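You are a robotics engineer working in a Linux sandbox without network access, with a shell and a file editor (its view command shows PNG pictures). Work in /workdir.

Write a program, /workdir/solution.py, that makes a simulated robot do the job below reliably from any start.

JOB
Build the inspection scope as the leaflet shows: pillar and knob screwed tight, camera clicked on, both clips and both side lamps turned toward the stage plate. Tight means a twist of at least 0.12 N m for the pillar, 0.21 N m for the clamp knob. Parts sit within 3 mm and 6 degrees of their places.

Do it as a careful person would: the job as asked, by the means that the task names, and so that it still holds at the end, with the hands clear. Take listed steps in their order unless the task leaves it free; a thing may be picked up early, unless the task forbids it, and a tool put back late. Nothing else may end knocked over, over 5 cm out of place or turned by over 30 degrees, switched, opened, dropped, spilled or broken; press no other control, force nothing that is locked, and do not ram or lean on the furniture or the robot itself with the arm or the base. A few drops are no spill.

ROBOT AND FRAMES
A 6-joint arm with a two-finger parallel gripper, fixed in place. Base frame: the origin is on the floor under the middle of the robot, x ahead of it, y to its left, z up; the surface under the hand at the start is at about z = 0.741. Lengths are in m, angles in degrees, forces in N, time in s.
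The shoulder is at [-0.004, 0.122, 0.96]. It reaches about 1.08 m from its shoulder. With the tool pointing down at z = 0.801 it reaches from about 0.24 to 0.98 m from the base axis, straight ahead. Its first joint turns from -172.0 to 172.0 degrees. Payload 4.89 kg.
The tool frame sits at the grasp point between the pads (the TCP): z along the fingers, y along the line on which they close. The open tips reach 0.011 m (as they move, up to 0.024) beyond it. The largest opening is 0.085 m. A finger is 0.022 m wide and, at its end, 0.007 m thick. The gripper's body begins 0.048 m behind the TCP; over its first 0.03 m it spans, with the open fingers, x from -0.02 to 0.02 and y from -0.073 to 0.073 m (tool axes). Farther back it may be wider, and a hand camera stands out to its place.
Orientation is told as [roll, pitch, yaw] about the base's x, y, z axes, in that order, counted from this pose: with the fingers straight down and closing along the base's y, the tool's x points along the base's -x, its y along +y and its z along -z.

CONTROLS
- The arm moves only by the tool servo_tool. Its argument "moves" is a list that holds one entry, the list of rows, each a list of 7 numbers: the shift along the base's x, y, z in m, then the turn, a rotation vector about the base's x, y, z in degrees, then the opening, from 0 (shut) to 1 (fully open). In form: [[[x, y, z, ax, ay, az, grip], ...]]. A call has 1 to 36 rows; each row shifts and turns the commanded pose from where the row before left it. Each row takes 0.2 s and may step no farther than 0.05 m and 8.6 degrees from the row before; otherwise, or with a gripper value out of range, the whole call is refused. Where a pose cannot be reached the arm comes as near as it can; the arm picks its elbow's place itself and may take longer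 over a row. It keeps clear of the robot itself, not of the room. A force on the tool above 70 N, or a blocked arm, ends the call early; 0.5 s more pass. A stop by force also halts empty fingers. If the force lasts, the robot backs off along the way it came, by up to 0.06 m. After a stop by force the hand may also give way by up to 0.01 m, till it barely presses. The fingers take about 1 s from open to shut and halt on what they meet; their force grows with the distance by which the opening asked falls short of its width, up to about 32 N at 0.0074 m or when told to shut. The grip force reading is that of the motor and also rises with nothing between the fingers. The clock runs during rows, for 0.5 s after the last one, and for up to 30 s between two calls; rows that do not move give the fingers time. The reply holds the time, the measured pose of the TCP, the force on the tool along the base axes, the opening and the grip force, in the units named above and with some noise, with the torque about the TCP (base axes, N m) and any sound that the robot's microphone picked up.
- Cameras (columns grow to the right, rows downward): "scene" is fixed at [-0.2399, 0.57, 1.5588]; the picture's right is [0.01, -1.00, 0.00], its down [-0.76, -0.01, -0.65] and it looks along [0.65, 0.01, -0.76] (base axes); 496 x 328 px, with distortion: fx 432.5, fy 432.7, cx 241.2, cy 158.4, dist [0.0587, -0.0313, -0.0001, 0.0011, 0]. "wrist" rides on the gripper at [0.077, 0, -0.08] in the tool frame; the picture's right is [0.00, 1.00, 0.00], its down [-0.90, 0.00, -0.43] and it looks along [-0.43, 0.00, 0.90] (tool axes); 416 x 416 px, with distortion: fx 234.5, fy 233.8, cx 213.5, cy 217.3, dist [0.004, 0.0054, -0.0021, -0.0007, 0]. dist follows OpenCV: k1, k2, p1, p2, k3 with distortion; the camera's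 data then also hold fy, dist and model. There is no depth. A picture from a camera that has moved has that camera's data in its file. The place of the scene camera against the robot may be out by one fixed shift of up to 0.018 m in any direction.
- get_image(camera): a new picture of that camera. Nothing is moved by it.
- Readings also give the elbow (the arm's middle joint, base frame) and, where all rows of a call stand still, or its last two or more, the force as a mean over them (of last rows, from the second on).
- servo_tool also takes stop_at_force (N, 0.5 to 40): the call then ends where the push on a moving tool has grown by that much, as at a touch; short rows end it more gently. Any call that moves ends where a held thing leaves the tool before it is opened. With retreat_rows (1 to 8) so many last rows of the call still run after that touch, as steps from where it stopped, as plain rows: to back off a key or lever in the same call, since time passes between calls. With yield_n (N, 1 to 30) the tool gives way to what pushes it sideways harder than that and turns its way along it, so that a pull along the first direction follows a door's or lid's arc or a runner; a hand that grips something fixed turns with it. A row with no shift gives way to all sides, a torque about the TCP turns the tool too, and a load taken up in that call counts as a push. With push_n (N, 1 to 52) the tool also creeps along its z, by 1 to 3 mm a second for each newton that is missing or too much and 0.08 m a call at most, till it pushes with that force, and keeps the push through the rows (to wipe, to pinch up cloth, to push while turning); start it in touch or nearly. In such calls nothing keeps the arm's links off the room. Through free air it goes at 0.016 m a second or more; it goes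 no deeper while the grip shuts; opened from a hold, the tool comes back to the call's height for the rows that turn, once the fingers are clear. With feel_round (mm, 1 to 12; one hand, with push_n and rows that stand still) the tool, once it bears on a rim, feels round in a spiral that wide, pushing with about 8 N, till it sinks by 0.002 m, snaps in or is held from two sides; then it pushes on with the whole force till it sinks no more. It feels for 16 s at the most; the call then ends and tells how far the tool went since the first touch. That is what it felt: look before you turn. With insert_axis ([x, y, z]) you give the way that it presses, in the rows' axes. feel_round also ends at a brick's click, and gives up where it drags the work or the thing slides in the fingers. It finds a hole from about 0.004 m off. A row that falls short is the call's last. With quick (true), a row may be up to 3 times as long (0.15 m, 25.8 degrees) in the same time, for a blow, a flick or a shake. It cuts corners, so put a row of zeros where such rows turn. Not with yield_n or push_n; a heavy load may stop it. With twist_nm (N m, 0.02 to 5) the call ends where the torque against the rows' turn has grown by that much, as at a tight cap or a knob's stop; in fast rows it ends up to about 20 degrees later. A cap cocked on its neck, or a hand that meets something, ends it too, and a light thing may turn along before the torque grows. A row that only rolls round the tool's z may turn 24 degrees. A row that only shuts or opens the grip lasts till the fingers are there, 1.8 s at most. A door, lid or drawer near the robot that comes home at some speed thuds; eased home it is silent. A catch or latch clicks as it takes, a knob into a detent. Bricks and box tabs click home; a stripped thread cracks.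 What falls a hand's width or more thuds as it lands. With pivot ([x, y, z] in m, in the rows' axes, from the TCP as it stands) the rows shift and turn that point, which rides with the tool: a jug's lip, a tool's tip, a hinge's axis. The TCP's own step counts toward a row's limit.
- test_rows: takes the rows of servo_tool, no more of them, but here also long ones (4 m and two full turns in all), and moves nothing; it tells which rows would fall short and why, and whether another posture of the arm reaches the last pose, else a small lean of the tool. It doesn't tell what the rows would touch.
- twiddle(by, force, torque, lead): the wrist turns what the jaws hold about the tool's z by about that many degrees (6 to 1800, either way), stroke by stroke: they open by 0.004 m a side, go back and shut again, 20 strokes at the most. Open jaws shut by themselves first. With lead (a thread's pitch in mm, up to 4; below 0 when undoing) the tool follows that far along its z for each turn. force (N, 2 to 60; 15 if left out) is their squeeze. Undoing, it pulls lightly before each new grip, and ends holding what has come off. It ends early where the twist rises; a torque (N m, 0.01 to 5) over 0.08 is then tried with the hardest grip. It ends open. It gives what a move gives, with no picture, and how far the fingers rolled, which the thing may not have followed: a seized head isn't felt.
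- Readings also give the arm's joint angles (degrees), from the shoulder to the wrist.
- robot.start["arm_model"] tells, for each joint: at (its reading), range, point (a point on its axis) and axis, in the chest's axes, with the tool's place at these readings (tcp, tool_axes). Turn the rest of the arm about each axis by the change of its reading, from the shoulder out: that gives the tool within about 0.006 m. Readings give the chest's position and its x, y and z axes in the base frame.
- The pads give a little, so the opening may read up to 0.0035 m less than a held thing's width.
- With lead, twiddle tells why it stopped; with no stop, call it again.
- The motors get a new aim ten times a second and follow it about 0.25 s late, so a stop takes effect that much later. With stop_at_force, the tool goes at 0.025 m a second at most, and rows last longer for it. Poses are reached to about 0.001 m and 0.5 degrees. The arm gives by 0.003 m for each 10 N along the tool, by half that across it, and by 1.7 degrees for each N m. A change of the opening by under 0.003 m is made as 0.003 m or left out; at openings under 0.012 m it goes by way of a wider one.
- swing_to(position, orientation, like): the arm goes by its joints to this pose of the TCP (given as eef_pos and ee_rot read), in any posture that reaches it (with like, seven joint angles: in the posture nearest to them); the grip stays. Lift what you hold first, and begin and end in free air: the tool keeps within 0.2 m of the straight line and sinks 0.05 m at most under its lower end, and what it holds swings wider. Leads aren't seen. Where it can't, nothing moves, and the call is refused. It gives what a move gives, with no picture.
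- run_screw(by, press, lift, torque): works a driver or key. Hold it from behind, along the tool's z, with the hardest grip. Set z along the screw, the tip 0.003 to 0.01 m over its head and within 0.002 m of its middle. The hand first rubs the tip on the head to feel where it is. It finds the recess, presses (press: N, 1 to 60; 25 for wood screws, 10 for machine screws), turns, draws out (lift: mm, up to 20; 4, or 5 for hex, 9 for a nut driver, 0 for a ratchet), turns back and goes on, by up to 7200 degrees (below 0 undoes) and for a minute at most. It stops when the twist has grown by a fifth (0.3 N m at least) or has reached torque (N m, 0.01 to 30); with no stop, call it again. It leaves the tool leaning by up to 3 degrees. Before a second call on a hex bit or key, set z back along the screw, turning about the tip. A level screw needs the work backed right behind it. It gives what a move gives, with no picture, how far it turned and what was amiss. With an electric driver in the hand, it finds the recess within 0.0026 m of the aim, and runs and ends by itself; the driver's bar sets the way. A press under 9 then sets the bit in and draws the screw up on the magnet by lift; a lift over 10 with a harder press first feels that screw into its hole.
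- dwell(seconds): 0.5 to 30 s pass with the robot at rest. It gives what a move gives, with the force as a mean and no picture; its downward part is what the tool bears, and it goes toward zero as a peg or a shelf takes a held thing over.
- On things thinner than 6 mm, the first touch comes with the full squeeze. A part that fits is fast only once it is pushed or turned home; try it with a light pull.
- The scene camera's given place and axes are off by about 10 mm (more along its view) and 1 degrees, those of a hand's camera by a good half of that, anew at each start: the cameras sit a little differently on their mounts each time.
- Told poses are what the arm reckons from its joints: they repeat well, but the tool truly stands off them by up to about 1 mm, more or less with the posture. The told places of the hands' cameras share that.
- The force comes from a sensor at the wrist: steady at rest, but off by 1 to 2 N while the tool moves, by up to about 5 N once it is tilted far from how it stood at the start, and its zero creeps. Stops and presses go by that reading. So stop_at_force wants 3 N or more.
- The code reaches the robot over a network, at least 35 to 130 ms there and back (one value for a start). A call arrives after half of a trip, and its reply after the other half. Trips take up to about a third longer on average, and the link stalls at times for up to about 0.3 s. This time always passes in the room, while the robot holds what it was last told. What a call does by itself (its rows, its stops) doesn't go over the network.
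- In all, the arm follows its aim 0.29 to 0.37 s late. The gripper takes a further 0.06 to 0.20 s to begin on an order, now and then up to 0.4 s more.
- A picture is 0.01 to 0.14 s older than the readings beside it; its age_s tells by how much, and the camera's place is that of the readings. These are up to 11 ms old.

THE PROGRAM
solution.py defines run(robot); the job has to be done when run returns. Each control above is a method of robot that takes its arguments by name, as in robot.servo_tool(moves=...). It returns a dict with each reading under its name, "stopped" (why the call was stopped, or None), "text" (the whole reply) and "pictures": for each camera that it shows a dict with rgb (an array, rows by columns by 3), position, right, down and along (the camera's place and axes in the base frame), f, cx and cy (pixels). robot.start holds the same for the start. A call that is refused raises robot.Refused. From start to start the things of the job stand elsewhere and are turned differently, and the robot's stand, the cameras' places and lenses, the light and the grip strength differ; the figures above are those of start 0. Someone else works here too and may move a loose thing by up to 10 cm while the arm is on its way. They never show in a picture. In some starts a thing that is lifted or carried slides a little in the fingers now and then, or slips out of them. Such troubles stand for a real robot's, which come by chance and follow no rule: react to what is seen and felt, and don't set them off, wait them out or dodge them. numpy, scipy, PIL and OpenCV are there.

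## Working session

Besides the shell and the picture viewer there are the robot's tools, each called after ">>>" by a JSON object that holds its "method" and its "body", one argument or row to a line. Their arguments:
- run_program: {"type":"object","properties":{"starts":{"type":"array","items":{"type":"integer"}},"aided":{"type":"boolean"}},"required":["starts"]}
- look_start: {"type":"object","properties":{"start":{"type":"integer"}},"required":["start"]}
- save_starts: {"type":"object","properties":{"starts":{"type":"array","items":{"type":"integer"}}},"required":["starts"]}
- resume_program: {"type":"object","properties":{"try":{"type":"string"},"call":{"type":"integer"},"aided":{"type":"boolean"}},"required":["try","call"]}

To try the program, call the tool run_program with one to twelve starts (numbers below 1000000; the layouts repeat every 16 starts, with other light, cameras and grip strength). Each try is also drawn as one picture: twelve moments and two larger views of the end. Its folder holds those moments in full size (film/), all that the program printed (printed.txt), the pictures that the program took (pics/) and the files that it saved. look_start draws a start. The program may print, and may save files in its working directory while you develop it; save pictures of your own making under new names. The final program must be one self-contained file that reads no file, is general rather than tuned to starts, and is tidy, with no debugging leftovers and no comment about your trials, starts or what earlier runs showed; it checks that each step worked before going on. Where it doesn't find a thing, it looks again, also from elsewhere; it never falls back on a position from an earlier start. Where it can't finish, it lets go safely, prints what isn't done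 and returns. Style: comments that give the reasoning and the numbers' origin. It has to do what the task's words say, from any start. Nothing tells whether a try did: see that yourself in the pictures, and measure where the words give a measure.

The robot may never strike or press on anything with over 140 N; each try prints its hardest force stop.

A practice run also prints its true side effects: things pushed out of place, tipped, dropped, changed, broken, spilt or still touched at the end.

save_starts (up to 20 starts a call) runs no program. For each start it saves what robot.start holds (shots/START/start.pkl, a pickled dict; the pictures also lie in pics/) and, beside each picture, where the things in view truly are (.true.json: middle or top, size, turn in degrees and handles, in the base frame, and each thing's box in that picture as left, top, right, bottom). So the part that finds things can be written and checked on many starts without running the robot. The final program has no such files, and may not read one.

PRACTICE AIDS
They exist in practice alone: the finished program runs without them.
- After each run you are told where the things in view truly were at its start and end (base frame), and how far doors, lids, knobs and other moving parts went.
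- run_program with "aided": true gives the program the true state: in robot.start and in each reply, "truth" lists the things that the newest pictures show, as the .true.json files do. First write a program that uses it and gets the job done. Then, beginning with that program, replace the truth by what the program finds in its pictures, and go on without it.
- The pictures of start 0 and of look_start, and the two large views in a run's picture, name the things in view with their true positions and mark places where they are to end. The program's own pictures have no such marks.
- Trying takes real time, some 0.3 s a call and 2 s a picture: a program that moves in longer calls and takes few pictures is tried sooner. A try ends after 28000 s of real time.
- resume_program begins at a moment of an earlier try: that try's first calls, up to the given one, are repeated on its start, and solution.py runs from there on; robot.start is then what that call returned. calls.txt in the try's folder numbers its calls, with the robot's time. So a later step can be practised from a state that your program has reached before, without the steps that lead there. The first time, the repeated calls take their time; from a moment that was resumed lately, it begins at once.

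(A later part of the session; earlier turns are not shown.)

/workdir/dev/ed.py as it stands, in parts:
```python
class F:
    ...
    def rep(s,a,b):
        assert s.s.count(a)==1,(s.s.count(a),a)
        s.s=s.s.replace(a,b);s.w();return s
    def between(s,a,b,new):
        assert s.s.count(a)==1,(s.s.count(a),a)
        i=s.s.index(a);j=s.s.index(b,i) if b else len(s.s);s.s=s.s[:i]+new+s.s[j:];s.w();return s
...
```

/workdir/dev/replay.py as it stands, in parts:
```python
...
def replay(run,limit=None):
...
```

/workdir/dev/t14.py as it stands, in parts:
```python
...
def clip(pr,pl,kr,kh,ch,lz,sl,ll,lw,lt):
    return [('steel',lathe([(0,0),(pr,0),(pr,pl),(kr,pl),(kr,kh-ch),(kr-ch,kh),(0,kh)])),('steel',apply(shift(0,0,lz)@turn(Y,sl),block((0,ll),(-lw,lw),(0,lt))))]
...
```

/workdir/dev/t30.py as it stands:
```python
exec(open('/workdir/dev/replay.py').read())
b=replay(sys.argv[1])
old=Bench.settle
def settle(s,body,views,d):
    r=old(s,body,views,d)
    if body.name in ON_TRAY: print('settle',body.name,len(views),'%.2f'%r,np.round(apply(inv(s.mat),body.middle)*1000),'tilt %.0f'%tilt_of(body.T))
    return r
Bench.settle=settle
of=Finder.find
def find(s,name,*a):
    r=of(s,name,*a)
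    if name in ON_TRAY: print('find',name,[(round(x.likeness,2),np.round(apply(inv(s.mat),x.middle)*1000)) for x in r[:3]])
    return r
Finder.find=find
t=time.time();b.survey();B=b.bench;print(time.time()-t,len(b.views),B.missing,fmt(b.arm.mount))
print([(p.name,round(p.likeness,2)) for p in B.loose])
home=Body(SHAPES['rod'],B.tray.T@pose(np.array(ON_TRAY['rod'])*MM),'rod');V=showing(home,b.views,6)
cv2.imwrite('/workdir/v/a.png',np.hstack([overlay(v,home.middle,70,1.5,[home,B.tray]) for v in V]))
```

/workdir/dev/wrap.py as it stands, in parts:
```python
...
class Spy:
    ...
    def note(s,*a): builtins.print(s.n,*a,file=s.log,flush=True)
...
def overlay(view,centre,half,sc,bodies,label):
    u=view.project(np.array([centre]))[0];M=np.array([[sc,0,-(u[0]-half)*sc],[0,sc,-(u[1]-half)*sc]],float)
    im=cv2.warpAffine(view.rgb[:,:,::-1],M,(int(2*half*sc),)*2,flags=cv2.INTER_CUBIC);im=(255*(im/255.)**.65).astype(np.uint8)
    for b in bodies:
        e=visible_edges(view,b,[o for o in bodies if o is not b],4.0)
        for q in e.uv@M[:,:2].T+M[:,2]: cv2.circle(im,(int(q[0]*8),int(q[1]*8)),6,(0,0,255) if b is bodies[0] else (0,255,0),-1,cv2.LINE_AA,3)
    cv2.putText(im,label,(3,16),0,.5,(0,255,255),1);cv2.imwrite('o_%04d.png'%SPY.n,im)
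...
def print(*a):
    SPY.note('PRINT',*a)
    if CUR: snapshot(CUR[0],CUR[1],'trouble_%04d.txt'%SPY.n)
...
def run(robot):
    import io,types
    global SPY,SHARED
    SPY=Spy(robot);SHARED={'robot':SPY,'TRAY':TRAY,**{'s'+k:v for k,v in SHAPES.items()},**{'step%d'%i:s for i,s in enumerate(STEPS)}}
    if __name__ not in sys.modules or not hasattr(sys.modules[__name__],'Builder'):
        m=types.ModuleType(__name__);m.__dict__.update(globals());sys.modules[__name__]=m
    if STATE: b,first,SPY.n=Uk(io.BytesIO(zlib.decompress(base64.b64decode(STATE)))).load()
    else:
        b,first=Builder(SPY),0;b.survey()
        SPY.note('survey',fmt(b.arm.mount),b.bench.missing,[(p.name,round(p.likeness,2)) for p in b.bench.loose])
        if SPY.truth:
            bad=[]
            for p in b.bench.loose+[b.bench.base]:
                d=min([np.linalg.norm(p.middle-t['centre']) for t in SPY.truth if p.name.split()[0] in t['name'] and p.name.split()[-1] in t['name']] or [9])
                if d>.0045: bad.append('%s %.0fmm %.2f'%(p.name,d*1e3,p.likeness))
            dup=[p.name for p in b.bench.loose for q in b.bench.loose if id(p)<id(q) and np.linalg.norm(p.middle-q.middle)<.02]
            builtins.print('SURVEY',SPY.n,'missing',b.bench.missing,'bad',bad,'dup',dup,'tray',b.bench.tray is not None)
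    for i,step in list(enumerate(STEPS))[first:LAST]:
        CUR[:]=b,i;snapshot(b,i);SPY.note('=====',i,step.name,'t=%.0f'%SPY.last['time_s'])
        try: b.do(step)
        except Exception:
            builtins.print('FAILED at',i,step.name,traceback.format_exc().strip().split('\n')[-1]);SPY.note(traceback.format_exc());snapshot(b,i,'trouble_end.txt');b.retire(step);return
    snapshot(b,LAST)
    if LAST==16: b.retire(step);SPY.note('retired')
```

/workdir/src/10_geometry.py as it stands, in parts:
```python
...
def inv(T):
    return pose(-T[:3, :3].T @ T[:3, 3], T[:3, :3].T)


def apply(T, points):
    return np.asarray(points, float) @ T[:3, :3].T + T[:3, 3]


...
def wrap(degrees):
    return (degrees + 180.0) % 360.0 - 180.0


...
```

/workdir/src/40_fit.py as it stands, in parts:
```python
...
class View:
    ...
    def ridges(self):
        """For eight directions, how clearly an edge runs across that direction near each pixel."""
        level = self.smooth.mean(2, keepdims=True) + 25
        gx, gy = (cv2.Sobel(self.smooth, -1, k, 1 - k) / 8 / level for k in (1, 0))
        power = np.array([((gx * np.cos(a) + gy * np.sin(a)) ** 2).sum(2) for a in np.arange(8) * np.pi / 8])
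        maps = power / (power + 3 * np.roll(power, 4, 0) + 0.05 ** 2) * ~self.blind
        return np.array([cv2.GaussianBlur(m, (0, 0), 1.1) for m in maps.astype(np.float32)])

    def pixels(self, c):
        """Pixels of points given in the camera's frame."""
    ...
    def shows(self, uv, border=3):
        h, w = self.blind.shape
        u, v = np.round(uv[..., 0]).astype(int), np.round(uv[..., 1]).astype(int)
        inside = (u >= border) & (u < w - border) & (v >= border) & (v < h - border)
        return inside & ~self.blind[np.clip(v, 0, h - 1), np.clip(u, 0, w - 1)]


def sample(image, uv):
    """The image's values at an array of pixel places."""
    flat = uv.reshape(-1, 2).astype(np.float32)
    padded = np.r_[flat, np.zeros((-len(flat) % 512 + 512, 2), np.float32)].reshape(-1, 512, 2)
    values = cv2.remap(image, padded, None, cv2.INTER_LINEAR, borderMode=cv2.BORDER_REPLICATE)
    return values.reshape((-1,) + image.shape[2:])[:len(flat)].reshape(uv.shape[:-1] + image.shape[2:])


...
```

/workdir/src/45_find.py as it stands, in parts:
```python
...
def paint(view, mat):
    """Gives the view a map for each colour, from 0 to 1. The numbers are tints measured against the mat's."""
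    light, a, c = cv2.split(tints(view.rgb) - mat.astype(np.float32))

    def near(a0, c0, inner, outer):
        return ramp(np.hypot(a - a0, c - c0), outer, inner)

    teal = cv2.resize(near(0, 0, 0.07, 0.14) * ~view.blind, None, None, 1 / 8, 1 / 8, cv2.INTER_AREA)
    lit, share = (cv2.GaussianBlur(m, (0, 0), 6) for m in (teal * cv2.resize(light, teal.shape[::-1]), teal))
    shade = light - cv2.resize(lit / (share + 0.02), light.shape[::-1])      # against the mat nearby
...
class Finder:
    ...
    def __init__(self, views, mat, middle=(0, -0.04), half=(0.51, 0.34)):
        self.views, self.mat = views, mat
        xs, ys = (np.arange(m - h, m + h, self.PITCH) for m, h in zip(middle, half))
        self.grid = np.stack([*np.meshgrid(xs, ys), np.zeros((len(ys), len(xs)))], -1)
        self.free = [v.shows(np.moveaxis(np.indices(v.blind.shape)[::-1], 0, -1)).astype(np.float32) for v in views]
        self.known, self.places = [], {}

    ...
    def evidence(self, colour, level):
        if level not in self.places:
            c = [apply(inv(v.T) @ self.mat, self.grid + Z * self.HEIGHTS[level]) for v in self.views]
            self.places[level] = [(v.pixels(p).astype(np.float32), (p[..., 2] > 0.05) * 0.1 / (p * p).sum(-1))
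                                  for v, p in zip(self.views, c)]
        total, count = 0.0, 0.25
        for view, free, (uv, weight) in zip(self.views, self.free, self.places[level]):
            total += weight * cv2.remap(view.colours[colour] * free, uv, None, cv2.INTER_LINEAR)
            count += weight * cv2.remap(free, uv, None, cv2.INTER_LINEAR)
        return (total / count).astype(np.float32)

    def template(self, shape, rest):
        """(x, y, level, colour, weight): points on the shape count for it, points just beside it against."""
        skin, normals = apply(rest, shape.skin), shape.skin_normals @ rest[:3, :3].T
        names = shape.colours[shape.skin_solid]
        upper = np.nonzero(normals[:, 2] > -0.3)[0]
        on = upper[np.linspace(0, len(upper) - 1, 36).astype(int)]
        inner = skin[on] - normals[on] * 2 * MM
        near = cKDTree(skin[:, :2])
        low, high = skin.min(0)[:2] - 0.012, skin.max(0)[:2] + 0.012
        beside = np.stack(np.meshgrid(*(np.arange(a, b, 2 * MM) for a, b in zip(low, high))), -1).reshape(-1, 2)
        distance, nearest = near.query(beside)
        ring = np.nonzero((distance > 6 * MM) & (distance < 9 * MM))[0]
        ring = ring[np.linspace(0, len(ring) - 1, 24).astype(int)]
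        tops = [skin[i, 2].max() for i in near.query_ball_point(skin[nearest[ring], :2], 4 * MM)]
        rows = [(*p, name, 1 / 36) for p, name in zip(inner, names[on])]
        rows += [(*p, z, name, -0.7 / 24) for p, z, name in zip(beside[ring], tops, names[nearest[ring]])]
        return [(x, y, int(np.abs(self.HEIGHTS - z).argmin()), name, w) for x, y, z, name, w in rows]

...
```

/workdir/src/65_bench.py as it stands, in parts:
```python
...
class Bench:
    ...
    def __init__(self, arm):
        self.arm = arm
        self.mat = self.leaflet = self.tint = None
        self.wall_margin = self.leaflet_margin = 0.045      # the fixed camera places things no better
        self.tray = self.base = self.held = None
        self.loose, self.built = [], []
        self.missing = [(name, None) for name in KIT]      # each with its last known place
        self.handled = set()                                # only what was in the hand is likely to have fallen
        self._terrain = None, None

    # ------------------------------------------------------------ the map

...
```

>>> {"method": "run_program", "body": {
  "starts": [112,113,114,115,116,117,118,119,120,121,123,127],
  "aided": true
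}}

```text
start 112: the program ran to its end; ended at 137 s after 60 calls; force stops 0; side effects: none; picture: runs/025_start112/film.png
truly, at the start (base frame, m): scope base middle [0.487, 0.727, 0.76], turned -45.0 degrees; stage plate middle [0.318, 0.658, 0.746], turned 103.0 degrees; stage clip middle [0.341, 0.613, 0.747], turned -172.0 degrees; side lamp middle [0.411, 0.426, 0.749], turned 148.0 degrees; stage clip middle [0.508, 0.482, 0.755], turned -67.0 degrees; side lamp middle [0.532, 0.607, 0.75], turned 100.0 degrees; guide rod middle [0.71, 0.557, 0.813], turned -45.0 degrees; long sleeve middle [0.695, 0.501, 0.777], turned -159.0 degrees; short sleeve middle [0.401, 0.601, 0.757], turned 150.0 degrees; ring lamp middle [0.359, 0.861, 0.751], turned 132.0 degrees; lens arm middle [0.2, 0.905, 0.753], turned -94.0 degrees; top washer middle [0.607, 0.363, 0.757], turned -45.0 degrees; zoom lens middle [0.205, 0.747, 0.789], turned -32.0 degrees; camera adapter middle [0.819, 0.596, 0.762], turned 77.0 degrees; pillar middle [0.755, 0.512, 0.821], turned -45.0 degrees; clamp knob middle [0.378, 0.497, 0.755], turned -176.0 degrees
truly, at the end (base frame, m): scope base middle [0.525, 0.767, 0.76], turned -44.0 degrees; stage plate middle [0.318, 0.658, 0.746], turned 103.0 degrees; stage clip middle [0.341, 0.613, 0.747], turned -172.0 degrees; side lamp middle [0.411, 0.426, 0.749], turned 148.0 degrees; stage clip middle [0.508, 0.482, 0.755], turned -67.0 degrees; side lamp middle [0.532, 0.607, 0.75], turned 100.0 degrees; guide rod middle [0.71, 0.557, 0.813], turned -45.0 degrees; long sleeve middle [0.695, 0.501, 0.777], turned -159.0 degrees; short sleeve middle [0.401, 0.601, 0.757], turned 150.0 degrees; ring lamp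 middle [0.359, 0.861, 0.751], turned 132.0 degrees; lens arm middle [0.2, 0.905, 0.753], turned -94.0 degrees; top washer middle [0.607, 0.363, 0.757], turned -45.0 degrees; zoom lens middle [0.205, 0.747, 0.789], turned -32.0 degrees; camera adapter middle [0.819, 0.596, 0.762], turned 77.0 degrees; pillar middle [0.755, 0.512, 0.821], turned -45.0 degrees; video camera middle [0.636, 0.284, 0.764], turned 143.0 degrees
SURVEY 60 missing [] bad ['camera 362mm 0.55'] dup [] tray True

start 113: the simulator could not run this start; take another

start 114: the program ran to its end; ended at 108 s after 46 calls; force stops 0; side effects: none; picture: runs/025_start114/film.png
truly, at the start (base frame, m): scope base middle [0.511, 0.671, 0.76], turned -45.0 degrees; stage plate middle [0.343, 0.877, 0.746], turned 138.0 degrees; stage clip middle [0.749, 0.319, 0.745], turned 63.0 degrees; side lamp middle [0.691, 0.26, 0.747], turned 104.0 degrees; stage clip middle [0.348, 0.512, 0.75], turned 148.0 degrees; side lamp middle [0.765, 0.386, 0.753], turned 19.0 degrees; guide rod middle [0.745, 0.522, 0.813], turned -45.0 degrees; long sleeve middle [0.623, 0.392, 0.777], turned 114.0 degrees; short sleeve middle [0.898, 0.632, 0.757], turned -20.0 degrees; ring lamp middle [0.424, 0.925, 0.751], turned 42.0 degrees; lens arm middle [0.182, 0.807, 0.753], turned 160.0 degrees; top washer middle [0.642, 0.328, 0.757], turned -45.0 degrees; zoom lens middle [0.411, 0.76, 0.789], turned -79.0 degrees; camera adapter middle [0.552, 0.334, 0.758], turned -45.0 degrees; pillar middle [0.791, 0.477, 0.821], turned -45.0 degrees; clamp knob middle [0.478, 0.389, 0.755], turned 115.0 degrees
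truly, at the end (base frame, m): scope base middle [0.511, 0.671, 0.76], turned -45.0 degrees; stage plate middle [0.343, 0.877, 0.746], turned 138.0 degrees; stage clip middle [0.749, 0.319, 0.745], turned 63.0 degrees; side lamp middle [0.691, 0.26, 0.747], turned 104.0 degrees; stage clip middle [0.348, 0.512, 0.75], turned 148.0 degrees; side lamp middle [0.765, 0.386, 0.753], turned 19.0 degrees; guide rod middle [0.745, 0.522, 0.813], turned -45.0 degrees; long sleeve middle [0.623, 0.392, 0.777], turned 114.0 degrees; short sleeve middle [0.898, 0.632, 0.757], turned -20.0 degrees; ring lamp middle [0.424, 0.925, 0.751], turned 42.0 degrees; lens arm middle [0.182, 0.807, 0.753], turned 160.0 degrees; top washer middle [0.642, 0.328, 0.757], turned -45.0 degrees; zoom lens middle [0.411, 0.76, 0.789], turned -79.0 degrees; camera adapter middle [0.552, 0.334, 0.758], turned -45.0 degrees; pillar middle [0.791, 0.477, 0.821], turned -45.0 degrees; clamp knob middle [0.478, 0.389, 0.755], turned 115.0 degrees
SURVEY 46 missing [] bad ['camera 409mm 0.65'] dup [] tray True

start 115: the program ran to its end; ended at 84 s after 34 calls; force stops 0; side effects: none; picture: runs/025_start115/film.png
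truly, at the start (base frame, m): scope base middle [0.544, 0.559, 0.76], turned -45.0 degrees; stage plate middle [0.386, 0.823, 0.746], turned 17.0 degrees; stage clip middle [0.583, 0.205, 0.748], turned 49.0 degrees; side lamp middle [0.349, 0.571, 0.749], turned -122.0 degrees; stage clip middle [0.701, 0.653, 0.75], turned 78.0 degrees; side lamp middle [0.781, 0.294, 0.754], turned 85.0 degrees; guide rod middle [0.798, 0.391, 0.813], turned -52.0 degrees; long sleeve middle [0.74, 0.607, 0.772], turned 35.0 degrees; short sleeve middle [0.449, 0.359, 0.757], turned -50.0 degrees; ring lamp middle [0.474, 0.69, 0.751], turned -49.0 degrees; lens arm middle [0.271, 0.755, 0.753], turned -134.0 degrees; top washer middle [0.673, 0.211, 0.757], turned -52.0 degrees; zoom lens middle [0.267, 0.637, 0.789], turned -157.0 degrees; camera adapter middle [0.892, 0.391, 0.758], turned -55.0 degrees; pillar middle [0.838, 0.341, 0.821], turned -52.0 degrees; clamp knob middle [0.649, 0.354, 0.761], turned 35.0 degrees
truly, at the end (base frame, m): scope base middle [0.544, 0.559, 0.76], turned -45.0 degrees; stage plate middle [0.386, 0.823, 0.746], turned 17.0 degrees; stage clip middle [0.583, 0.205, 0.748], turned 49.0 degrees; side lamp middle [0.349, 0.571, 0.749], turned -122.0 degrees; stage clip middle [0.701, 0.653, 0.75], turned 78.0 degrees; side lamp middle [0.781, 0.294, 0.754], turned 85.0 degrees; guide rod middle [0.798, 0.391, 0.813], turned -52.0 degrees; long sleeve middle [0.74, 0.607, 0.772], turned 35.0 degrees; short sleeve middle [0.449, 0.359, 0.757], turned -50.0 degrees; ring lamp middle [0.474, 0.69, 0.751], turned -49.0 degrees; lens arm middle [0.271, 0.755, 0.753], turned -134.0 degrees; top washer middle [0.673, 0.211, 0.757], turned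 -52.0 degrees; zoom lens middle [0.267, 0.637, 0.789], turned -157.0 degrees; camera adapter middle [0.892, 0.391, 0.758], turned -55.0 degrees; pillar middle [0.838, 0.341, 0.821], turned -52.0 degrees; clamp knob middle [0.649, 0.354, 0.761], turned 35.0 degrees
SURVEY 34 missing [] bad ['camera 464mm 0.76'] dup [] tray True

start 116: the program ran to its end; ended at 125 s after 50 calls; force stops 0; side effects: none; picture: runs/025_start116/film.png
truly, at the start (base frame, m): scope base middle [0.466, 0.631, 0.76], turned -41.0 degrees; stage plate middle [0.3, 0.673, 0.746], turned -19.0 degrees; stage clip middle [0.565, 0.559, 0.752], turned -111.0 degrees; side lamp middle [0.527, 0.3, 0.753], turned -54.0 degrees; stage clip middle [0.325, 0.647, 0.748], turned -116.0 degrees; side lamp middle [0.869, 0.519, 0.749], turned -149.0 degrees; guide rod middle [0.71, 0.486, 0.813], turned -45.0 degrees; long sleeve middle [0.739, 0.563, 0.772], turned 135.0 degrees; short sleeve middle [0.563, 0.76, 0.757], turned 113.0 degrees; ring lamp middle [0.411, 0.828, 0.751], turned -44.0 degrees; lens arm middle [0.303, 0.879, 0.753], turned -75.0 degrees; top washer middle [0.607, 0.293, 0.757], turned -45.0 degrees; zoom lens middle [0.353, 0.502, 0.789], turned -69.0 degrees; camera adapter middle [0.7, 0.601, 0.762], turned 168.0 degrees; pillar middle [0.755, 0.441, 0.821], turned -45.0 degrees; clamp knob middle [0.394, 0.451, 0.755], turned -45.0 degrees
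truly, at the end (base frame, m): scope base middle [0.466, 0.631, 0.76], turned -41.0 degrees; stage plate middle [0.3, 0.673, 0.746], turned -19.0 degrees; stage clip middle [0.565, 0.559, 0.752], turned -111.0 degrees; side lamp middle [0.527, 0.3, 0.753], turned -54.0 degrees; stage clip middle [0.325, 0.647, 0.748], turned -116.0 degrees; guide rod middle [0.71, 0.486, 0.813], turned -45.0 degrees; long sleeve middle [0.739, 0.563, 0.772], turned 135.0 degrees; short sleeve middle [0.563, 0.76, 0.757], turned 113.0 degrees; ring lamp middle [0.411, 0.828, 0.751], turned -44.0 degrees; lens arm middle [0.303, 0.879, 0.753], turned -75.0 degrees; top washer middle [0.607, 0.293, 0.757], turned -45.0 degrees; zoom lens middle [0.353, 0.502, 0.789], turned -69.0 degrees; pillar middle [0.755, 0.441, 0.821], turned -45.0 degrees; clamp knob middle [0.394, 0.451, 0.755], turned -45.0 degrees; video camera middle [0.636, 0.486, 0.77], turned 132.0 degrees; parts board middle [0.622, 0.432, 0.755], turned -45.0 degrees
SURVEY 50 missing [] bad ['camera 131mm 0.73'] dup [] tray True

start 117: the program ran to its end; ended at 146 s after 55 calls; force stops 0; side effects: none; picture: runs/025_start117/film.png
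truly, at the start (base frame, m): scope base middle [0.365, 0.653, 0.76], turned -45.0 degrees; stage plate middle [0.212, 0.56, 0.746], turned 91.0 degrees; stage clip middle [0.479, 0.272, 0.75], turned -173.0 degrees; side lamp middle [0.529, 0.444, 0.754], turned 53.0 degrees; stage clip middle [0.608, 0.34, 0.755], turned -29.0 degrees; side lamp middle [0.392, 0.367, 0.749], turned 29.0 degrees; guide rod middle [0.66, 0.478, 0.813], turned -49.0 degrees; long sleeve middle [0.293, 0.811, 0.772], turned 50.0 degrees; short sleeve middle [0.59, 0.661, 0.757], turned 160.0 degrees; ring lamp middle [0.179, 0.771, 0.751], turned 47.0 degrees; lens arm middle [0.354, 0.931, 0.753], turned 127.0 degrees; top washer middle [0.544, 0.292, 0.757], turned -49.0 degrees; zoom lens middle [0.125, 0.646, 0.789], turned -149.0 degrees; camera adapter middle [0.601, 0.5, 0.767], turned -103.0 degrees; pillar middle [0.702, 0.43, 0.821], turned -49.0 degrees; clamp knob middle [0.755, 0.544, 0.755], turned -149.0 degrees
truly, at the end (base frame, m): scope base middle [0.365, 0.653, 0.76], turned -45.0 degrees; stage plate middle [0.212, 0.56, 0.746], turned 91.0 degrees; stage clip middle [0.479, 0.272, 0.75], turned -173.0 degrees; side lamp middle [0.529, 0.444, 0.754], turned 53.0 degrees; stage clip middle [0.608, 0.34, 0.755], turned -29.0 degrees; side lamp middle [0.392, 0.367, 0.749], turned 29.0 degrees; guide rod middle [0.66, 0.478, 0.813], turned -49.0 degrees; long sleeve middle [0.293, 0.811, 0.772], turned 50.0 degrees; short sleeve middle [0.59, 0.661, 0.757], turned 160.0 degrees; ring lamp middle [0.179, 0.771, 0.751], turned 47.0 degrees; lens arm middle [0.354, 0.931, 0.753], turned 127.0 degrees; top washer middle [0.544, 0.292, 0.757], turned -49.0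 degrees; zoom lens middle [0.125, 0.646, 0.789], turned -149.0 degrees; camera adapter middle [0.601, 0.5, 0.767], turned -103.0 degrees; pillar middle [0.702, 0.43, 0.821], turned -49.0 degrees; clamp knob middle [0.755, 0.544, 0.755], turned -149.0 degrees
SURVEY 55 missing [] bad ['camera 280mm 0.67'] dup [] tray True

start 118: the program ran to its end; ended at 155 s after 64 calls; force stops 0; side effects: none; picture: runs/025_start118/film.png
truly, at the start (base frame, m): scope base middle [0.534, 0.539, 0.76], turned -43.0 degrees; stage plate middle [0.251, 0.673, 0.746], turned -171.0 degrees; stage clip middle [0.699, 0.589, 0.75], turned -125.0 degrees; side lamp middle [0.693, 0.419, 0.754], turned 70.0 degrees; stage clip middle [0.831, 0.261, 0.748], turned 29.0 degrees; side lamp middle [0.507, 0.307, 0.749], turned -163.0 degrees; guide rod middle [0.78, 0.416, 0.813], turned -45.0 degrees; long sleeve middle [0.758, 0.375, 0.777], turned 159.0 degrees; short sleeve middle [0.76, 0.196, 0.756], turned -59.0 degrees; ring lamp middle [0.479, 0.711, 0.751], turned -45.0 degrees; lens arm middle [0.394, 0.859, 0.753], turned 17.0 degrees; top washer middle [0.677, 0.222, 0.757], turned -45.0 degrees; zoom lens middle [0.369, 0.477, 0.789], turned -28.0 degrees; camera adapter middle [0.464, 0.397, 0.762], turned 112.0 degrees; pillar middle [0.826, 0.371, 0.821], turned -45.0 degrees; clamp knob middle [0.684, 0.133, 0.755], turned 111.0 degrees
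truly, at the end (base frame, m): scope base middle [0.534, 0.539, 0.76], turned -43.0 degrees; stage plate middle [0.251, 0.673, 0.746], turned -171.0 degrees; stage clip middle [0.699, 0.589, 0.75], turned -125.0 degrees; side lamp middle [0.693, 0.419, 0.754], turned 70.0 degrees; stage clip middle [0.831, 0.261, 0.748], turned 29.0 degrees; side lamp middle [0.507, 0.307, 0.749], turned -163.0 degrees; guide rod middle [0.78, 0.416, 0.813], turned -45.0 degrees; long sleeve middle [0.758, 0.375, 0.777], turned 159.0 degrees; short sleeve middle [0.76, 0.196, 0.756], turned -59.0 degrees; ring lamp middle [0.479, 0.711, 0.751], turned -45.0 degrees; lens arm middle [0.394, 0.859, 0.753], turned 17.0 degrees; top washer middle [0.677, 0.222, 0.757], turned -45.0 degrees; zoom lens middle [0.369, 0.477, 0.789], turned -28.0 degrees; camera adapter middle [0.464, 0.397, 0.762], turned 112.0 degrees; pillar middle [0.826, 0.371, 0.821], turned -45.0 degrees; clamp knob middle [0.684, 0.133, 0.755], turned 111.0 degrees
SURVEY 64 missing [] bad [] dup [] tray True

start 119: the program ran to its end; ended at 69 s after 30 calls; force stops 0; side effects: none; picture: runs/025_start119/film.png
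truly, at the start (base frame, m): scope base middle [0.75, 0.014, 0.76], turned -90.0 degrees; stage plate middle [0.778, 0.279, 0.746], turned 98.0 degrees; stage clip middle [0.522, -0.114, 0.75], turned 67.0 degrees; side lamp middle [0.897, -0.11, 0.749], turned 69.0 degrees; stage clip middle [0.575, -0.053, 0.75], turned 146.0 degrees; side lamp middle [0.73, -0.255, 0.754], turned -134.0 degrees; guide rod middle [0.796, -0.258, 0.813], turned -90.0 degrees; long sleeve middle [0.494, -0.3, 0.772], turned 97.0 degrees; short sleeve middle [0.624, -0.201, 0.762], turned -1.0 degrees; ring lamp middle [0.753, 0.186, 0.751], turned -86.0 degrees; lens arm middle [0.571, 0.355, 0.753], turned 75.0 degrees; top washer middle [0.586, -0.322, 0.757], turned -90.0 degrees; zoom lens middle [0.614, 0.176, 0.789], turned -22.0 degrees; camera adapter middle [0.958, -0.306, 0.762], turned -77.0 degrees; pillar middle [0.796, -0.322, 0.821], turned -90.0 degrees; clamp knob middle [0.729, -0.396, 0.755], turned 50.0 degrees
truly, at the end (base frame, m): scope base middle [0.75, 0.014, 0.76], turned -90.0 degrees; stage plate middle [0.778, 0.279, 0.746], turned 98.0 degrees; stage clip middle [0.522, -0.114, 0.75], turned 67.0 degrees; stage clip middle [0.575, -0.053, 0.75], turned 146.0 degrees; side lamp middle [0.73, -0.255, 0.754], turned -134.0 degrees; long sleeve middle [0.494, -0.3, 0.772], turned 97.0 degrees; short sleeve middle [0.624, -0.201, 0.762], turned -1.0 degrees; ring lamp middle [0.753, 0.186, 0.751], turned -86.0 degrees; lens arm middle [0.571, 0.355, 0.753], turned 75.0 degrees; top washer middle [0.586, -0.322, 0.757], turned -90.0 degrees; zoom lens middle [0.614, 0.176, 0.789], turned -22.0 degrees; clamp knob middle [0.729, -0.396, 0.755],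 turned 50.0 degrees; video camera middle [0.753, -0.116, 0.77], turned -167.0 degrees; parts board middle [0.695, -0.234, 0.755], turned -90.0 degrees; leaflet middle [1.068, 0.022, 0.875], turned -90.0 degrees
SURVEY 30 missing [] bad [] dup [] tray True

start 120: the simulator could not run this start; take another

start 121: the program did not end by itself; ended at 28 s after 18 calls; force stops 0; side effects: none; picture: runs/025_start121/film.png
truly, at the start (base frame, m): scope base middle [0.509, 0.523, 0.76], turned -45.0 degrees; stage plate middle [0.207, 0.622, 0.746], turned 71.0 degrees; stage clip middle [0.362, 0.37, 0.75], turned -143.0 degrees; side lamp middle [0.272, 0.588, 0.749], turned 114.0 degrees; stage clip middle [0.527, 0.242, 0.75], turned -5.0 degrees; side lamp middle [0.432, 0.372, 0.749], turned 146.0 degrees; guide rod middle [0.761, 0.382, 0.813], turned -41.0 degrees; long sleeve middle [0.697, 0.433, 0.777], turned -81.0 degrees; short sleeve middle [0.836, 0.431, 0.757], turned 166.0 degrees; ring lamp middle [0.406, 0.669, 0.751], turned -19.0 degrees; lens arm middle [0.317, 0.832, 0.753], turned -84.0 degrees; top washer middle [0.671, 0.181, 0.757], turned -41.0 degrees; zoom lens middle [0.289, 0.475, 0.789], turned -80.0 degrees; camera adapter middle [0.522, 0.288, 0.767], turned -75.0 degrees; pillar middle [0.809, 0.34, 0.821], turned -41.0 degrees; clamp knob middle [0.714, 0.322, 0.76], turned -170.0 degrees
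truly, at the end (base frame, m): scope base middle [0.509, 0.523, 0.76], turned -45.0 degrees; stage plate middle [0.207, 0.622, 0.746], turned 71.0 degrees; stage clip middle [0.362, 0.37, 0.75], turned -143.0 degrees; side lamp middle [0.272, 0.588, 0.749], turned 114.0 degrees; stage clip middle [0.527, 0.242, 0.75], turned -5.0 degrees; side lamp middle [0.432, 0.372, 0.749], turned 146.0 degrees; guide rod middle [0.761, 0.382, 0.813], turned -41.0 degrees; long sleeve middle [0.697, 0.433, 0.777], turned -81.0 degrees; short sleeve middle [0.836, 0.431, 0.757], turned 166.0 degrees; ring lamp middle [0.406, 0.669, 0.751], turned -19.0 degrees; lens arm middle [0.317, 0.832, 0.753], turned -84.0 degrees; top washer middle [0.671, 0.181, 0.757], turned -41.0 degrees; zoom lens middle [0.289, 0.475, 0.789], turned -80.0 degrees; camera adapter middle [0.522, 0.288, 0.767], turned -75.0 degrees; pillar middle [0.809, 0.34, 0.821], turned -41.0 degrees; clamp knob middle [0.714, 0.322, 0.76], turned -170.0 degrees

start 123: the program ran to its end; ended at 136 s after 60 calls; force stops 0; side effects: none; picture: runs/025_start123/film.png
truly, at the start (base frame, m): scope base middle [0.412, 0.624, 0.76], turned -39.0 degrees; stage plate middle [0.143, 0.61, 0.746], turned 46.0 degrees; stage clip middle [0.454, 0.313, 0.75], turned 103.0 degrees; side lamp middle [0.2, 0.585, 0.749], turned -146.0 degrees; stage clip middle [0.752, 0.543, 0.75], turned -139.0 degrees; side lamp middle [0.294, 0.482, 0.749], turned 13.0 degrees; guide rod middle [0.639, 0.486, 0.813], turned -45.0 degrees; long sleeve middle [0.419, 0.826, 0.772], turned -157.0 degrees; short sleeve middle [0.637, 0.584, 0.757], turned 61.0 degrees; ring lamp middle [0.266, 0.875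, 0.751], turned -155.0 degrees; lens arm middle [0.086, 0.768, 0.753], turned -20.0 degrees; top washer middle [0.536, 0.293, 0.757], turned -45.0 degrees; zoom lens middle [0.177, 0.698, 0.789], turned -120.0 degrees; camera adapter middle [0.559, 0.349, 0.767], turned 19.0 degrees; pillar middle [0.684, 0.441, 0.821], turned -45.0 degrees; clamp knob middle [0.473, 0.404, 0.76], turned 173.0 degrees
truly, at the end (base frame, m): scope base middle [0.412, 0.624, 0.76], turned -39.0 degrees; stage plate middle [0.143, 0.61, 0.746], turned 46.0 degrees; stage clip middle [0.454, 0.313, 0.75], turned 103.0 degrees; side lamp middle [0.2, 0.585, 0.749], turned -146.0 degrees; side lamp middle [0.294, 0.482, 0.749], turned 13.0 degrees; long sleeve middle [0.419, 0.826, 0.772], turned -157.0 degrees; ring lamp middle [0.266, 0.875, 0.751], turned -155.0 degrees; lens arm middle [0.086, 0.768, 0.753], turned -20.0 degrees; top washer middle [0.536, 0.293, 0.757], turned -45.0 degrees; zoom lens middle [0.177, 0.698, 0.789], turned -120.0 degrees; camera adapter middle [0.559, 0.349, 0.767], turned 19.0 degrees; pillar middle [0.684, 0.441, 0.821], turned -45.0 degrees; clamp knob middle [0.473, 0.404, 0.76], turned 173.0 degrees; video camera middle [0.652, 0.296, 0.764], turned -5.0 degrees; parts board middle [0.551, 0.432, 0.755], turned -45.0 degrees; leaflet middle [0.571, 0.887, 0.875], turned -47.0 degrees
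SURVEY 60 missing [] bad ['washer 11mm 0.13', 'camera 107mm 0.60'] dup [] tray True

start 127: the program ran to its end; ended at 83 s after 34 calls; force stops 0; side effects: none; picture: runs/025_start127/film.png
truly, at the start (base frame, m): scope base middle [0.365, 0.676, 0.76], turned 132.0 degrees; stage plate middle [0.124, 0.832, 0.746], turned -42.0 degrees; stage clip middle [0.728, 0.465, 0.749], turned -23.0 degrees; side lamp middle [0.563, 0.71, 0.749], turned 31.0 degrees; stage clip middle [0.473, 0.345, 0.75], turned 12.0 degrees; side lamp middle [0.349, 0.449, 0.748], turned -64.0 degrees; guide rod middle [0.639, 0.557, 0.813], turned -45.0 degrees; long sleeve middle [0.526, 0.777, 0.772], turned 35.0 degrees; short sleeve middle [0.525, 0.287, 0.757], turned 1.0 degrees; ring lamp middle [0.27, 0.801, 0.751], turned -50.0 degrees; lens arm middle [0.199, 0.922, 0.753], turned -166.0 degrees; top washer middle [0.536, 0.364, 0.757], turned -45.0 degrees; zoom lens middle [0.102, 0.741, 0.789], turned -26.0 degrees; camera adapter middle [0.564, 0.559, 0.767], turned -21.0 degrees; pillar middle [0.684, 0.512, 0.821], turned -45.0 degrees; clamp knob middle [0.707, 0.625, 0.755], turned -79.0 degrees
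truly, at the end (base frame, m): scope base middle [0.365, 0.676, 0.76], turned 132.0 degrees; stage plate middle [0.124, 0.832, 0.746], turned -42.0 degrees; stage clip middle [0.728, 0.465, 0.749], turned -23.0 degrees; side lamp middle [0.563, 0.71, 0.749], turned 31.0 degrees; stage clip middle [0.473, 0.345, 0.75], turned 12.0 degrees; side lamp middle [0.349, 0.449, 0.748], turned -64.0 degrees; guide rod middle [0.639, 0.557, 0.813], turned -45.0 degrees; long sleeve middle [0.526, 0.777, 0.772], turned 35.0 degrees; short sleeve middle [0.525, 0.287, 0.757], turned 1.0 degrees; ring lamp middle [0.27, 0.801, 0.751], turned -50.0 degrees; lens arm middle [0.199, 0.922, 0.753], turned -166.0 degrees; top washer middle [0.536, 0.364, 0.757], turned -45.0 degrees; zoom lens middle [0.102, 0.741, 0.789], turned -26.0 degrees; camera adapter middle [0.564, 0.559, 0.767], turned -21.0 degrees; pillar middle [0.684, 0.512, 0.821], turned -45.0 degrees; clamp knob middle [0.707, 0.625, 0.755], turned -79.0 degrees
SURVEY 34 missing [] bad ['washer 5mm 0.57'] dup [] tray True
```

```bash
cd /workdir && for r in $(ls runs | tail -12); do echo $r $(cat runs/$r/printed.txt | cut -c1-200); done
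```

```text
025_start112 SURVEY 60 missing [] bad ['camera 362mm 0.55'] dup [] tray True
025_start113
025_start114 SURVEY 46 missing [] bad ['camera 409mm 0.65'] dup [] tray True
025_start115 SURVEY 34 missing [] bad ['camera 464mm 0.76'] dup [] tray True
025_start116 SURVEY 50 missing [] bad ['camera 131mm 0.73'] dup [] tray True
025_start117 SURVEY 55 missing [] bad ['camera 280mm 0.67'] dup [] tray True
025_start118 SURVEY 64 missing [] bad [] dup [] tray True
025_start119 SURVEY 30 missing [] bad [] dup [] tray True
025_start120
025_start121
025_start123 SURVEY 60 missing [] bad ['washer 11mm 0.13', 'camera 107mm 0.60'] dup [] tray True
025_start127 SURVEY 34 missing [] bad ['washer 5mm 0.57'] dup [] tray True
```

```bash
cd /workdir && free -m; cat /sys/fs/cgroup/memory.max /sys/fs/cgroup/memory.peak /sys/fs/cgroup/memory.events 2>/dev/null; ls -la runs/025_start121 runs/025_start113; cat runs/025_start121/printed.txt runs/025_start121/log.txt; tail -3 runs/025_start121/calls.txt; cat >> dev/t30.py <<'E'
import resource;print('RSS MB',resource.getrusage(0).ru_maxrss/1024)
E
python dev/t30.py 024_start26 | tail -1; df -h /workdir /tmp | tail -2; du -sh runs
```

```text
               total        used        free      shared  buff/cache   available
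Mem:            3984         345        3656          13         201        3638
Swap:              0           0           0
runs/025_start113:
total 156
drwxr-xr-x  4 agent agent   4096 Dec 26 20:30 .
drwxr-xr-x 70 agent agent   4096 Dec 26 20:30 ..
drwxr-xr-x  2 agent agent   4096 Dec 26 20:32 .link
-rw-r--r--  1 agent agent      0 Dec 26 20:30 log.txt
drwxr-xr-x  2 agent agent   4096 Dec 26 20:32 pics
-rw-r--r--  1 agent agent      0 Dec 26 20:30 printed.txt
-rw-r--r--  1 agent agent 139802 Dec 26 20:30 solution.py

runs/025_start121:
total 1244
drwxr-xr-x  4 agent agent    4096 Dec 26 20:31 .
drwxr-xr-x 70 agent agent    4096 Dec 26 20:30 ..
-rw-r--r--  1 agent agent     356 Jan  1  1970 calls.txt
drwxr-xr-x  2 agent agent    4096 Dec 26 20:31 film
-rw-r--r--  1 agent agent 1107900 Jan  1  1970 film.png
-rw-r--r--  1 agent agent       0 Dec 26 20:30 log.txt
drwxr-xr-x  2 agent agent    4096 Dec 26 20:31 pics
-rw-r--r--  1 agent agent       0 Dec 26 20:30 printed.txt
-rw-r--r--  1 agent agent  139802 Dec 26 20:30 solution.py
16 25.9 s get_image
17 28.3 s servo_tool
18 28.3 s get_image
RSS MB 636.8515625
/dev/vda        252G  3.6G   78G   5% /
/dev/vda        252G  3.6G   78G   5% /
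2.2G	runs
```

```bash
cd /workdir && (dmesg 2>/dev/null | grep -i -E "oom|killed" | tail -3); grep -n "colours\[\|\.colours\b\|\.views\|ridges" src/*.py dev/wrap.py | cut -c1-150
```

```text
src/20_shapes.py:87:        self.colours = np.array([colour for colour, _ in solids])
src/40_fit.py:26:    def ridges(self):
src/40_fit.py:67:        self.likeness, self.doubted, self.views = 0.0, False, []
src/40_fit.py:214:            score += (view.ridges[direction, v, u] * view.shows(uv)).sum(1)
src/45_find.py:46:    view.colours = {
src/45_find.py:59:    view.colours = {name: m.astype(np.float32) for name, m in view.colours.items()}
src/45_find.py:83:        votes += seen * sample(view.colours[inside] - sum(view.colours[name] for name in outside), uv)
src/45_find.py:115:    edges = np.zeros((2, len(body.shape.colours)))
src/45_find.py:137:    edges, colours = edges_found(body, views, others, others), np.zeros((2, len(s.colours)))
src/45_find.py:146:        for k, name in enumerate(s.colours):
src/45_find.py:147:            values = sample(view.colours[name], uv[seen & (s.skin_solid[pick] == k)])
src/45_find.py:148:            colours[:, k] += values.sum(), len(values)
src/45_find.py:151:    scores = (edges[0] / (edges[1] + 3) + 0.02) * (0.15 + 0.85 * ramp((colours[0] + 0.4) / (colours[1] + 1), 0, 0.5))
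src/45_find.py:167:        self.views, self.mat = views, mat
src/45_find.py:176:        for view, free in zip(self.views, self.free):
src/45_find.py:182:            c = [apply(inv(v.T) @ self.mat, self.grid + Z * self.HEIGHTS[level]) for v in self.views]
src/45_find.py:184:                                  for v, p in zip(self.views, c)]
src/45_find.py:186:        for view, free, (uv, weight) in zip(self.views, self.free, self.places[level]):
src/45_find.py:187:            total += weight * cv2.remap(view.colours[colour] * free, uv, None, cv2.INTER_LINEAR)
src/45_find.py:194:        names = shape.colours[shape.skin_solid]
src/45_find.py:247:            views, others = showing(body, self.views), neighbours(body, self.known)
src/65_bench.py:286:        body.doubted, body.views = False, views
src/85_job.py:368:        views = list(camera.views)
dev/wrap.py:53:    if getattr(body,'views',None): overlay(body.views[-1],body.middle,80,2,[body],'%d ex %s %.2f'%(SPY.n,body.name,body.likeness))
```

```bash
cd /workdir && cat > /tmp/e.py <<'E'
exec(open('dev/ed.py').read())
f=F('src/40_fit.py')
f.rep('''return np.array([cv2.GaussianBlur(m, (0, 0), 1.1) for m in maps.astype(np.float32)])''','''return np.array([cv2.GaussianBlur(m, (0, 0), 1.1) for m in maps.astype(np.float32)], np.float16)''')
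f.rep('''(view.ridges[direction, v, u] * view.shows(uv)).sum(1)''','''(view.ridges[direction, v, u] * view.shows(uv)).sum(1, dtype=float)''')
f.rep('''self.likeness, self.doubted, self.views = 0.0, False, []''','''self.likeness, self.doubted = 0.0, False''')
f=F('src/45_find.py')
f.rep('''a map for each colour, from 0 to 1.''','''a map for each colour, from 0 to 255.''')
f.rep('''{name: m.astype(np.float32) for name, m in view.colours.items()}''','''{name: (255 * m + 0.5).astype(np.uint8) for name, m in view.colours.items()}''')
f.rep('''        votes += seen * sample(view.colours[inside] - sum(view.colours[name] for name in outside), uv)''','''        votes += seen * sample(view.colours[inside] / 255 - sum(view.colours[name] / 255 for name in outside), uv)''')
f.rep('''colours[:, k] += values.sum(), len(values)''','''colours[:, k] += values.sum() / 255, len(values)''')
f.rep('''[::-1], 0, -1)).astype(np.float32) for v in views]''','''[::-1], 0, -1)).astype(np.uint8) for v in views]''')
f.between('''        if level not in self.places:''','''    def template''','''        if level not in self.places:
            self.places[level] = []
            for view in self.views:
                c = apply(inv(view.T) @ self.mat, self.grid + Z * self.HEIGHTS[level])
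                uv = np.clip(view.pixels(c), -9, 999).astype(np.float32)
                weight = (c[..., 2] > 0.05) * 0.1 / (c * c).sum(-1)
                self.places[level].append((cv2.convertMaps(uv, None, cv2.CV_16SC2), weight.astype(np.float16)))
        total, count = np.zeros((2, *self.grid.shape[:2]), np.float32)
        for view, free, (maps, weight) in zip(self.views, self.free, self.places[level]):
            weight = weight.astype(np.float32) / 255
            total += weight * cv2.remap(view.colours[colour] * free, *maps, cv2.INTER_LINEAR)
            count += weight * cv2.remap(255 * free, *maps, cv2.INTER_LINEAR)
        return total / (count + 0.25)

''')
f=F('src/65_bench.py')
f.rep('''body.doubted, body.views = False, views''','''body.doubted, self.close_views = False, views''')
f.rep('''        self._terrain = None, None

    # ---''','''        self.close_views = []                               # of the body that was last examined
        self._terrain = None, None

    # ---''')
f=F('src/85_job.py')
f.rep('''views = list(camera.views)''','''views = list(self.bench.close_views)''')
f=F('dev/wrap.py')
f.rep('''if getattr(body,'views',None): overlay(body.views[-1]''','''if s.close_views: overlay(s.close_views[-1]''')
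f.rep('''SPY.note('=====',i,step.name,'t=%.0f'%SPY.last['time_s'])''','''SPY.note('=====',i,step.name,'t=%.0f'%SPY.last['time_s'],'cpu=%.0f'%time.process_time(),'MB=%.0f'%(__import__('resource').getrusage(0).ru_maxrss/1024))''')
E
python /tmp/e.py; python dev/t30.py 024_start26 | tail -3; python - <<'E'
import resource
exec(open('/workdir/dev/replay.py').read());print('import',resource.getrusage(0).ru_maxrss/1024)
E
sed -n 1,14p src/10_geometry.py
```

```text
21.545676469802856 15 [] [  2.68  -2.12 -10.06  -0.49   0.24   0.05]
[('pillar', 0.49), ('rod', 0.52), ('washer', 0.56), ('camera', 0.72), ('lens arm', 0.67), ('knob', 0.62), ('adapter', 0.63), ('ring lamp', 0.51), ('lens', 0.62), ('long sleeve', 0.71), ('plate', 0.81), ('short sleeve', 0.73), ('lamp', 0.6), ('clip', 0.61), ('clip', 0.51), ('lamp', 0.59)]
RSS MB 631.66796875
import 104.24609375
import copy
import functools
import itertools

import cv2
import numpy as np
from scipy import ndimage
from scipy.spatial import ConvexHull, cKDTree
from scipy.spatial.transform import Rotation

MM = 0.001
X, Y, Z = np.eye(3)
```

```bash
cd /workdir && cat src/62_calibrate.py && wc -l src/*.py && cat build.sh && cat dev/t33.py
```

```text
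# ---------------------------------------------------------------- how the hand camera sits
# It stands up to 15 mm and a degree off its told place. The open pads, which every picture shows,
# give the shift; views of the base from many sides give the rest.

PADS = Shape([("black", block((-11, 11), sorted((side * FULL / 2 / MM, side * (FULL / 2 / MM + 6.6))),
                              (tip_reach(FULL) / MM - 37.5, tip_reach(FULL) / MM))) for side in (1, -1)])


def view_of_pads(views):
    """A view in the tool's frame in which all but the fingers is washed out."""
    view = copy.copy(views[0])
    view.smooth = np.percentile([v.smooth for v in views], 75, axis=0).astype(np.float32)
    view.told, view.T, view.blind = LENS, LENS, np.zeros_like(view.blind)
    return view


def rough_mount(pads):
    """The shift of the camera that puts the pads' outlines between dark and light."""
    e = visible_edges(pads, Body(PADS, np.eye(4)), spacing=5)
    tips = e.outline & (PADS.points[e.index, 2] > -0.012)
    shifts = np.stack(np.meshgrid(*[np.arange(-22, 23) * MM] * 3), -1).reshape(-1, 1, 3)
    uv, out = pads.pixels(apply(inv(LENS), PADS.points[e.index[tips]]) - shifts), 1.5 * e.normal[tips]
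    grey = np.log(pads.smooth.mean(2) + 10)
    return pose(shifts[np.clip(sample(grey, uv + out) - sample(grey, uv - out), -0.2, 0.6).mean(1).argmax(), 0])


def fine_mount(mount, pads, views, base, others):
    """Fits the mount and the base's pose together."""
    first, fingers = mount, Body(PADS, np.eye(4))
    for reach in (8, 5, 3, 2, 2):
        for view in (pads, *views):
            view.T = view.told @ mount
        matches = [Match(pads, fingers, (), reach)] + [Match(view, base, others, reach) for view in views]
        for scale in np.geomspace(reach, reach / 2.5, 4):
            H, g = np.zeros((12, 12)), np.zeros(12)
            H[:6, :6], H[6:, 6:] = spread(2, 1), spread(10, 10)
            g[:6] = -H[:6, :6] @ step_between(first, mount)
            for m in matches:
                r, w, by_body, by_camera = m.equations(scale)
                J = np.c_[by_camera, by_body * (m.body is base)]
                H += (J.T * w) @ J
                g += (J.T * w) @ r
            step = np.linalg.solve(H, g)
            mount, base.T = twisted(mount, step[:6]), twisted(base.T, step[6:])
            for view in (pads, *views):
                view.T = view.told @ mount
    return mount
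    99 src/10_geometry.py
   132 src/20_shapes.py
    69 src/30_models.py
   223 src/40_fit.py
   278 src/45_find.py
   158 src/50_arm.py
    58 src/55_terrain.py
   211 src/60_motion.py
    49 src/62_calibrate.py
   299 src/65_bench.py
   234 src/70_grasp.py
    39 src/75_steps.py
   204 src/80_hand.py
   481 src/85_job.py
  2534 total
#!/bin/bash
# build.sh LAST [try step]
cd /workdir; cat src/*.py dev/wrap.py > solution.py
echo "LAST=$1" >> solution.py
if [ -n "$2" ]; then f=$(ls runs/$2*/state_$(printf %02d $3).txt); echo "STATE='$(cut -d' ' -f2 $f)'" >> solution.py; echo "resume $(dirname $f) call $(cut -d' ' -f1 $f)"; else echo "STATE=None" >> solution.py; fi
python -c "import ast;ast.parse(open('solution.py').read())"
exec(open('/workdir/dev/replay.py').read())
import resource
b=replay(sys.argv[1])
def wrapf(holder,name):
    old=holder[name] if isinstance(holder,dict) else getattr(holder,name)
    def f(*a,**k):
        p=rss();t=time.time();r=old(*a,**k);q=rss()
        if q[1]>p[1]+10 or time.time()-t>1.5: print(name,p,q,'%.1fs'%(time.time()-t))
        return r
    holder.__setitem__(name,f) if isinstance(holder,dict) else setattr(holder,name,f)
for n in('find_rectangle','paint','fine_mount','rough_mount','view_of_pads','mat_tint'): wrapf(globals(),n)
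for n in('take_stock','overview','find_tray','find_leaflet','terrain'): wrapf(Bench,n)
b.survey();print(rss())
```

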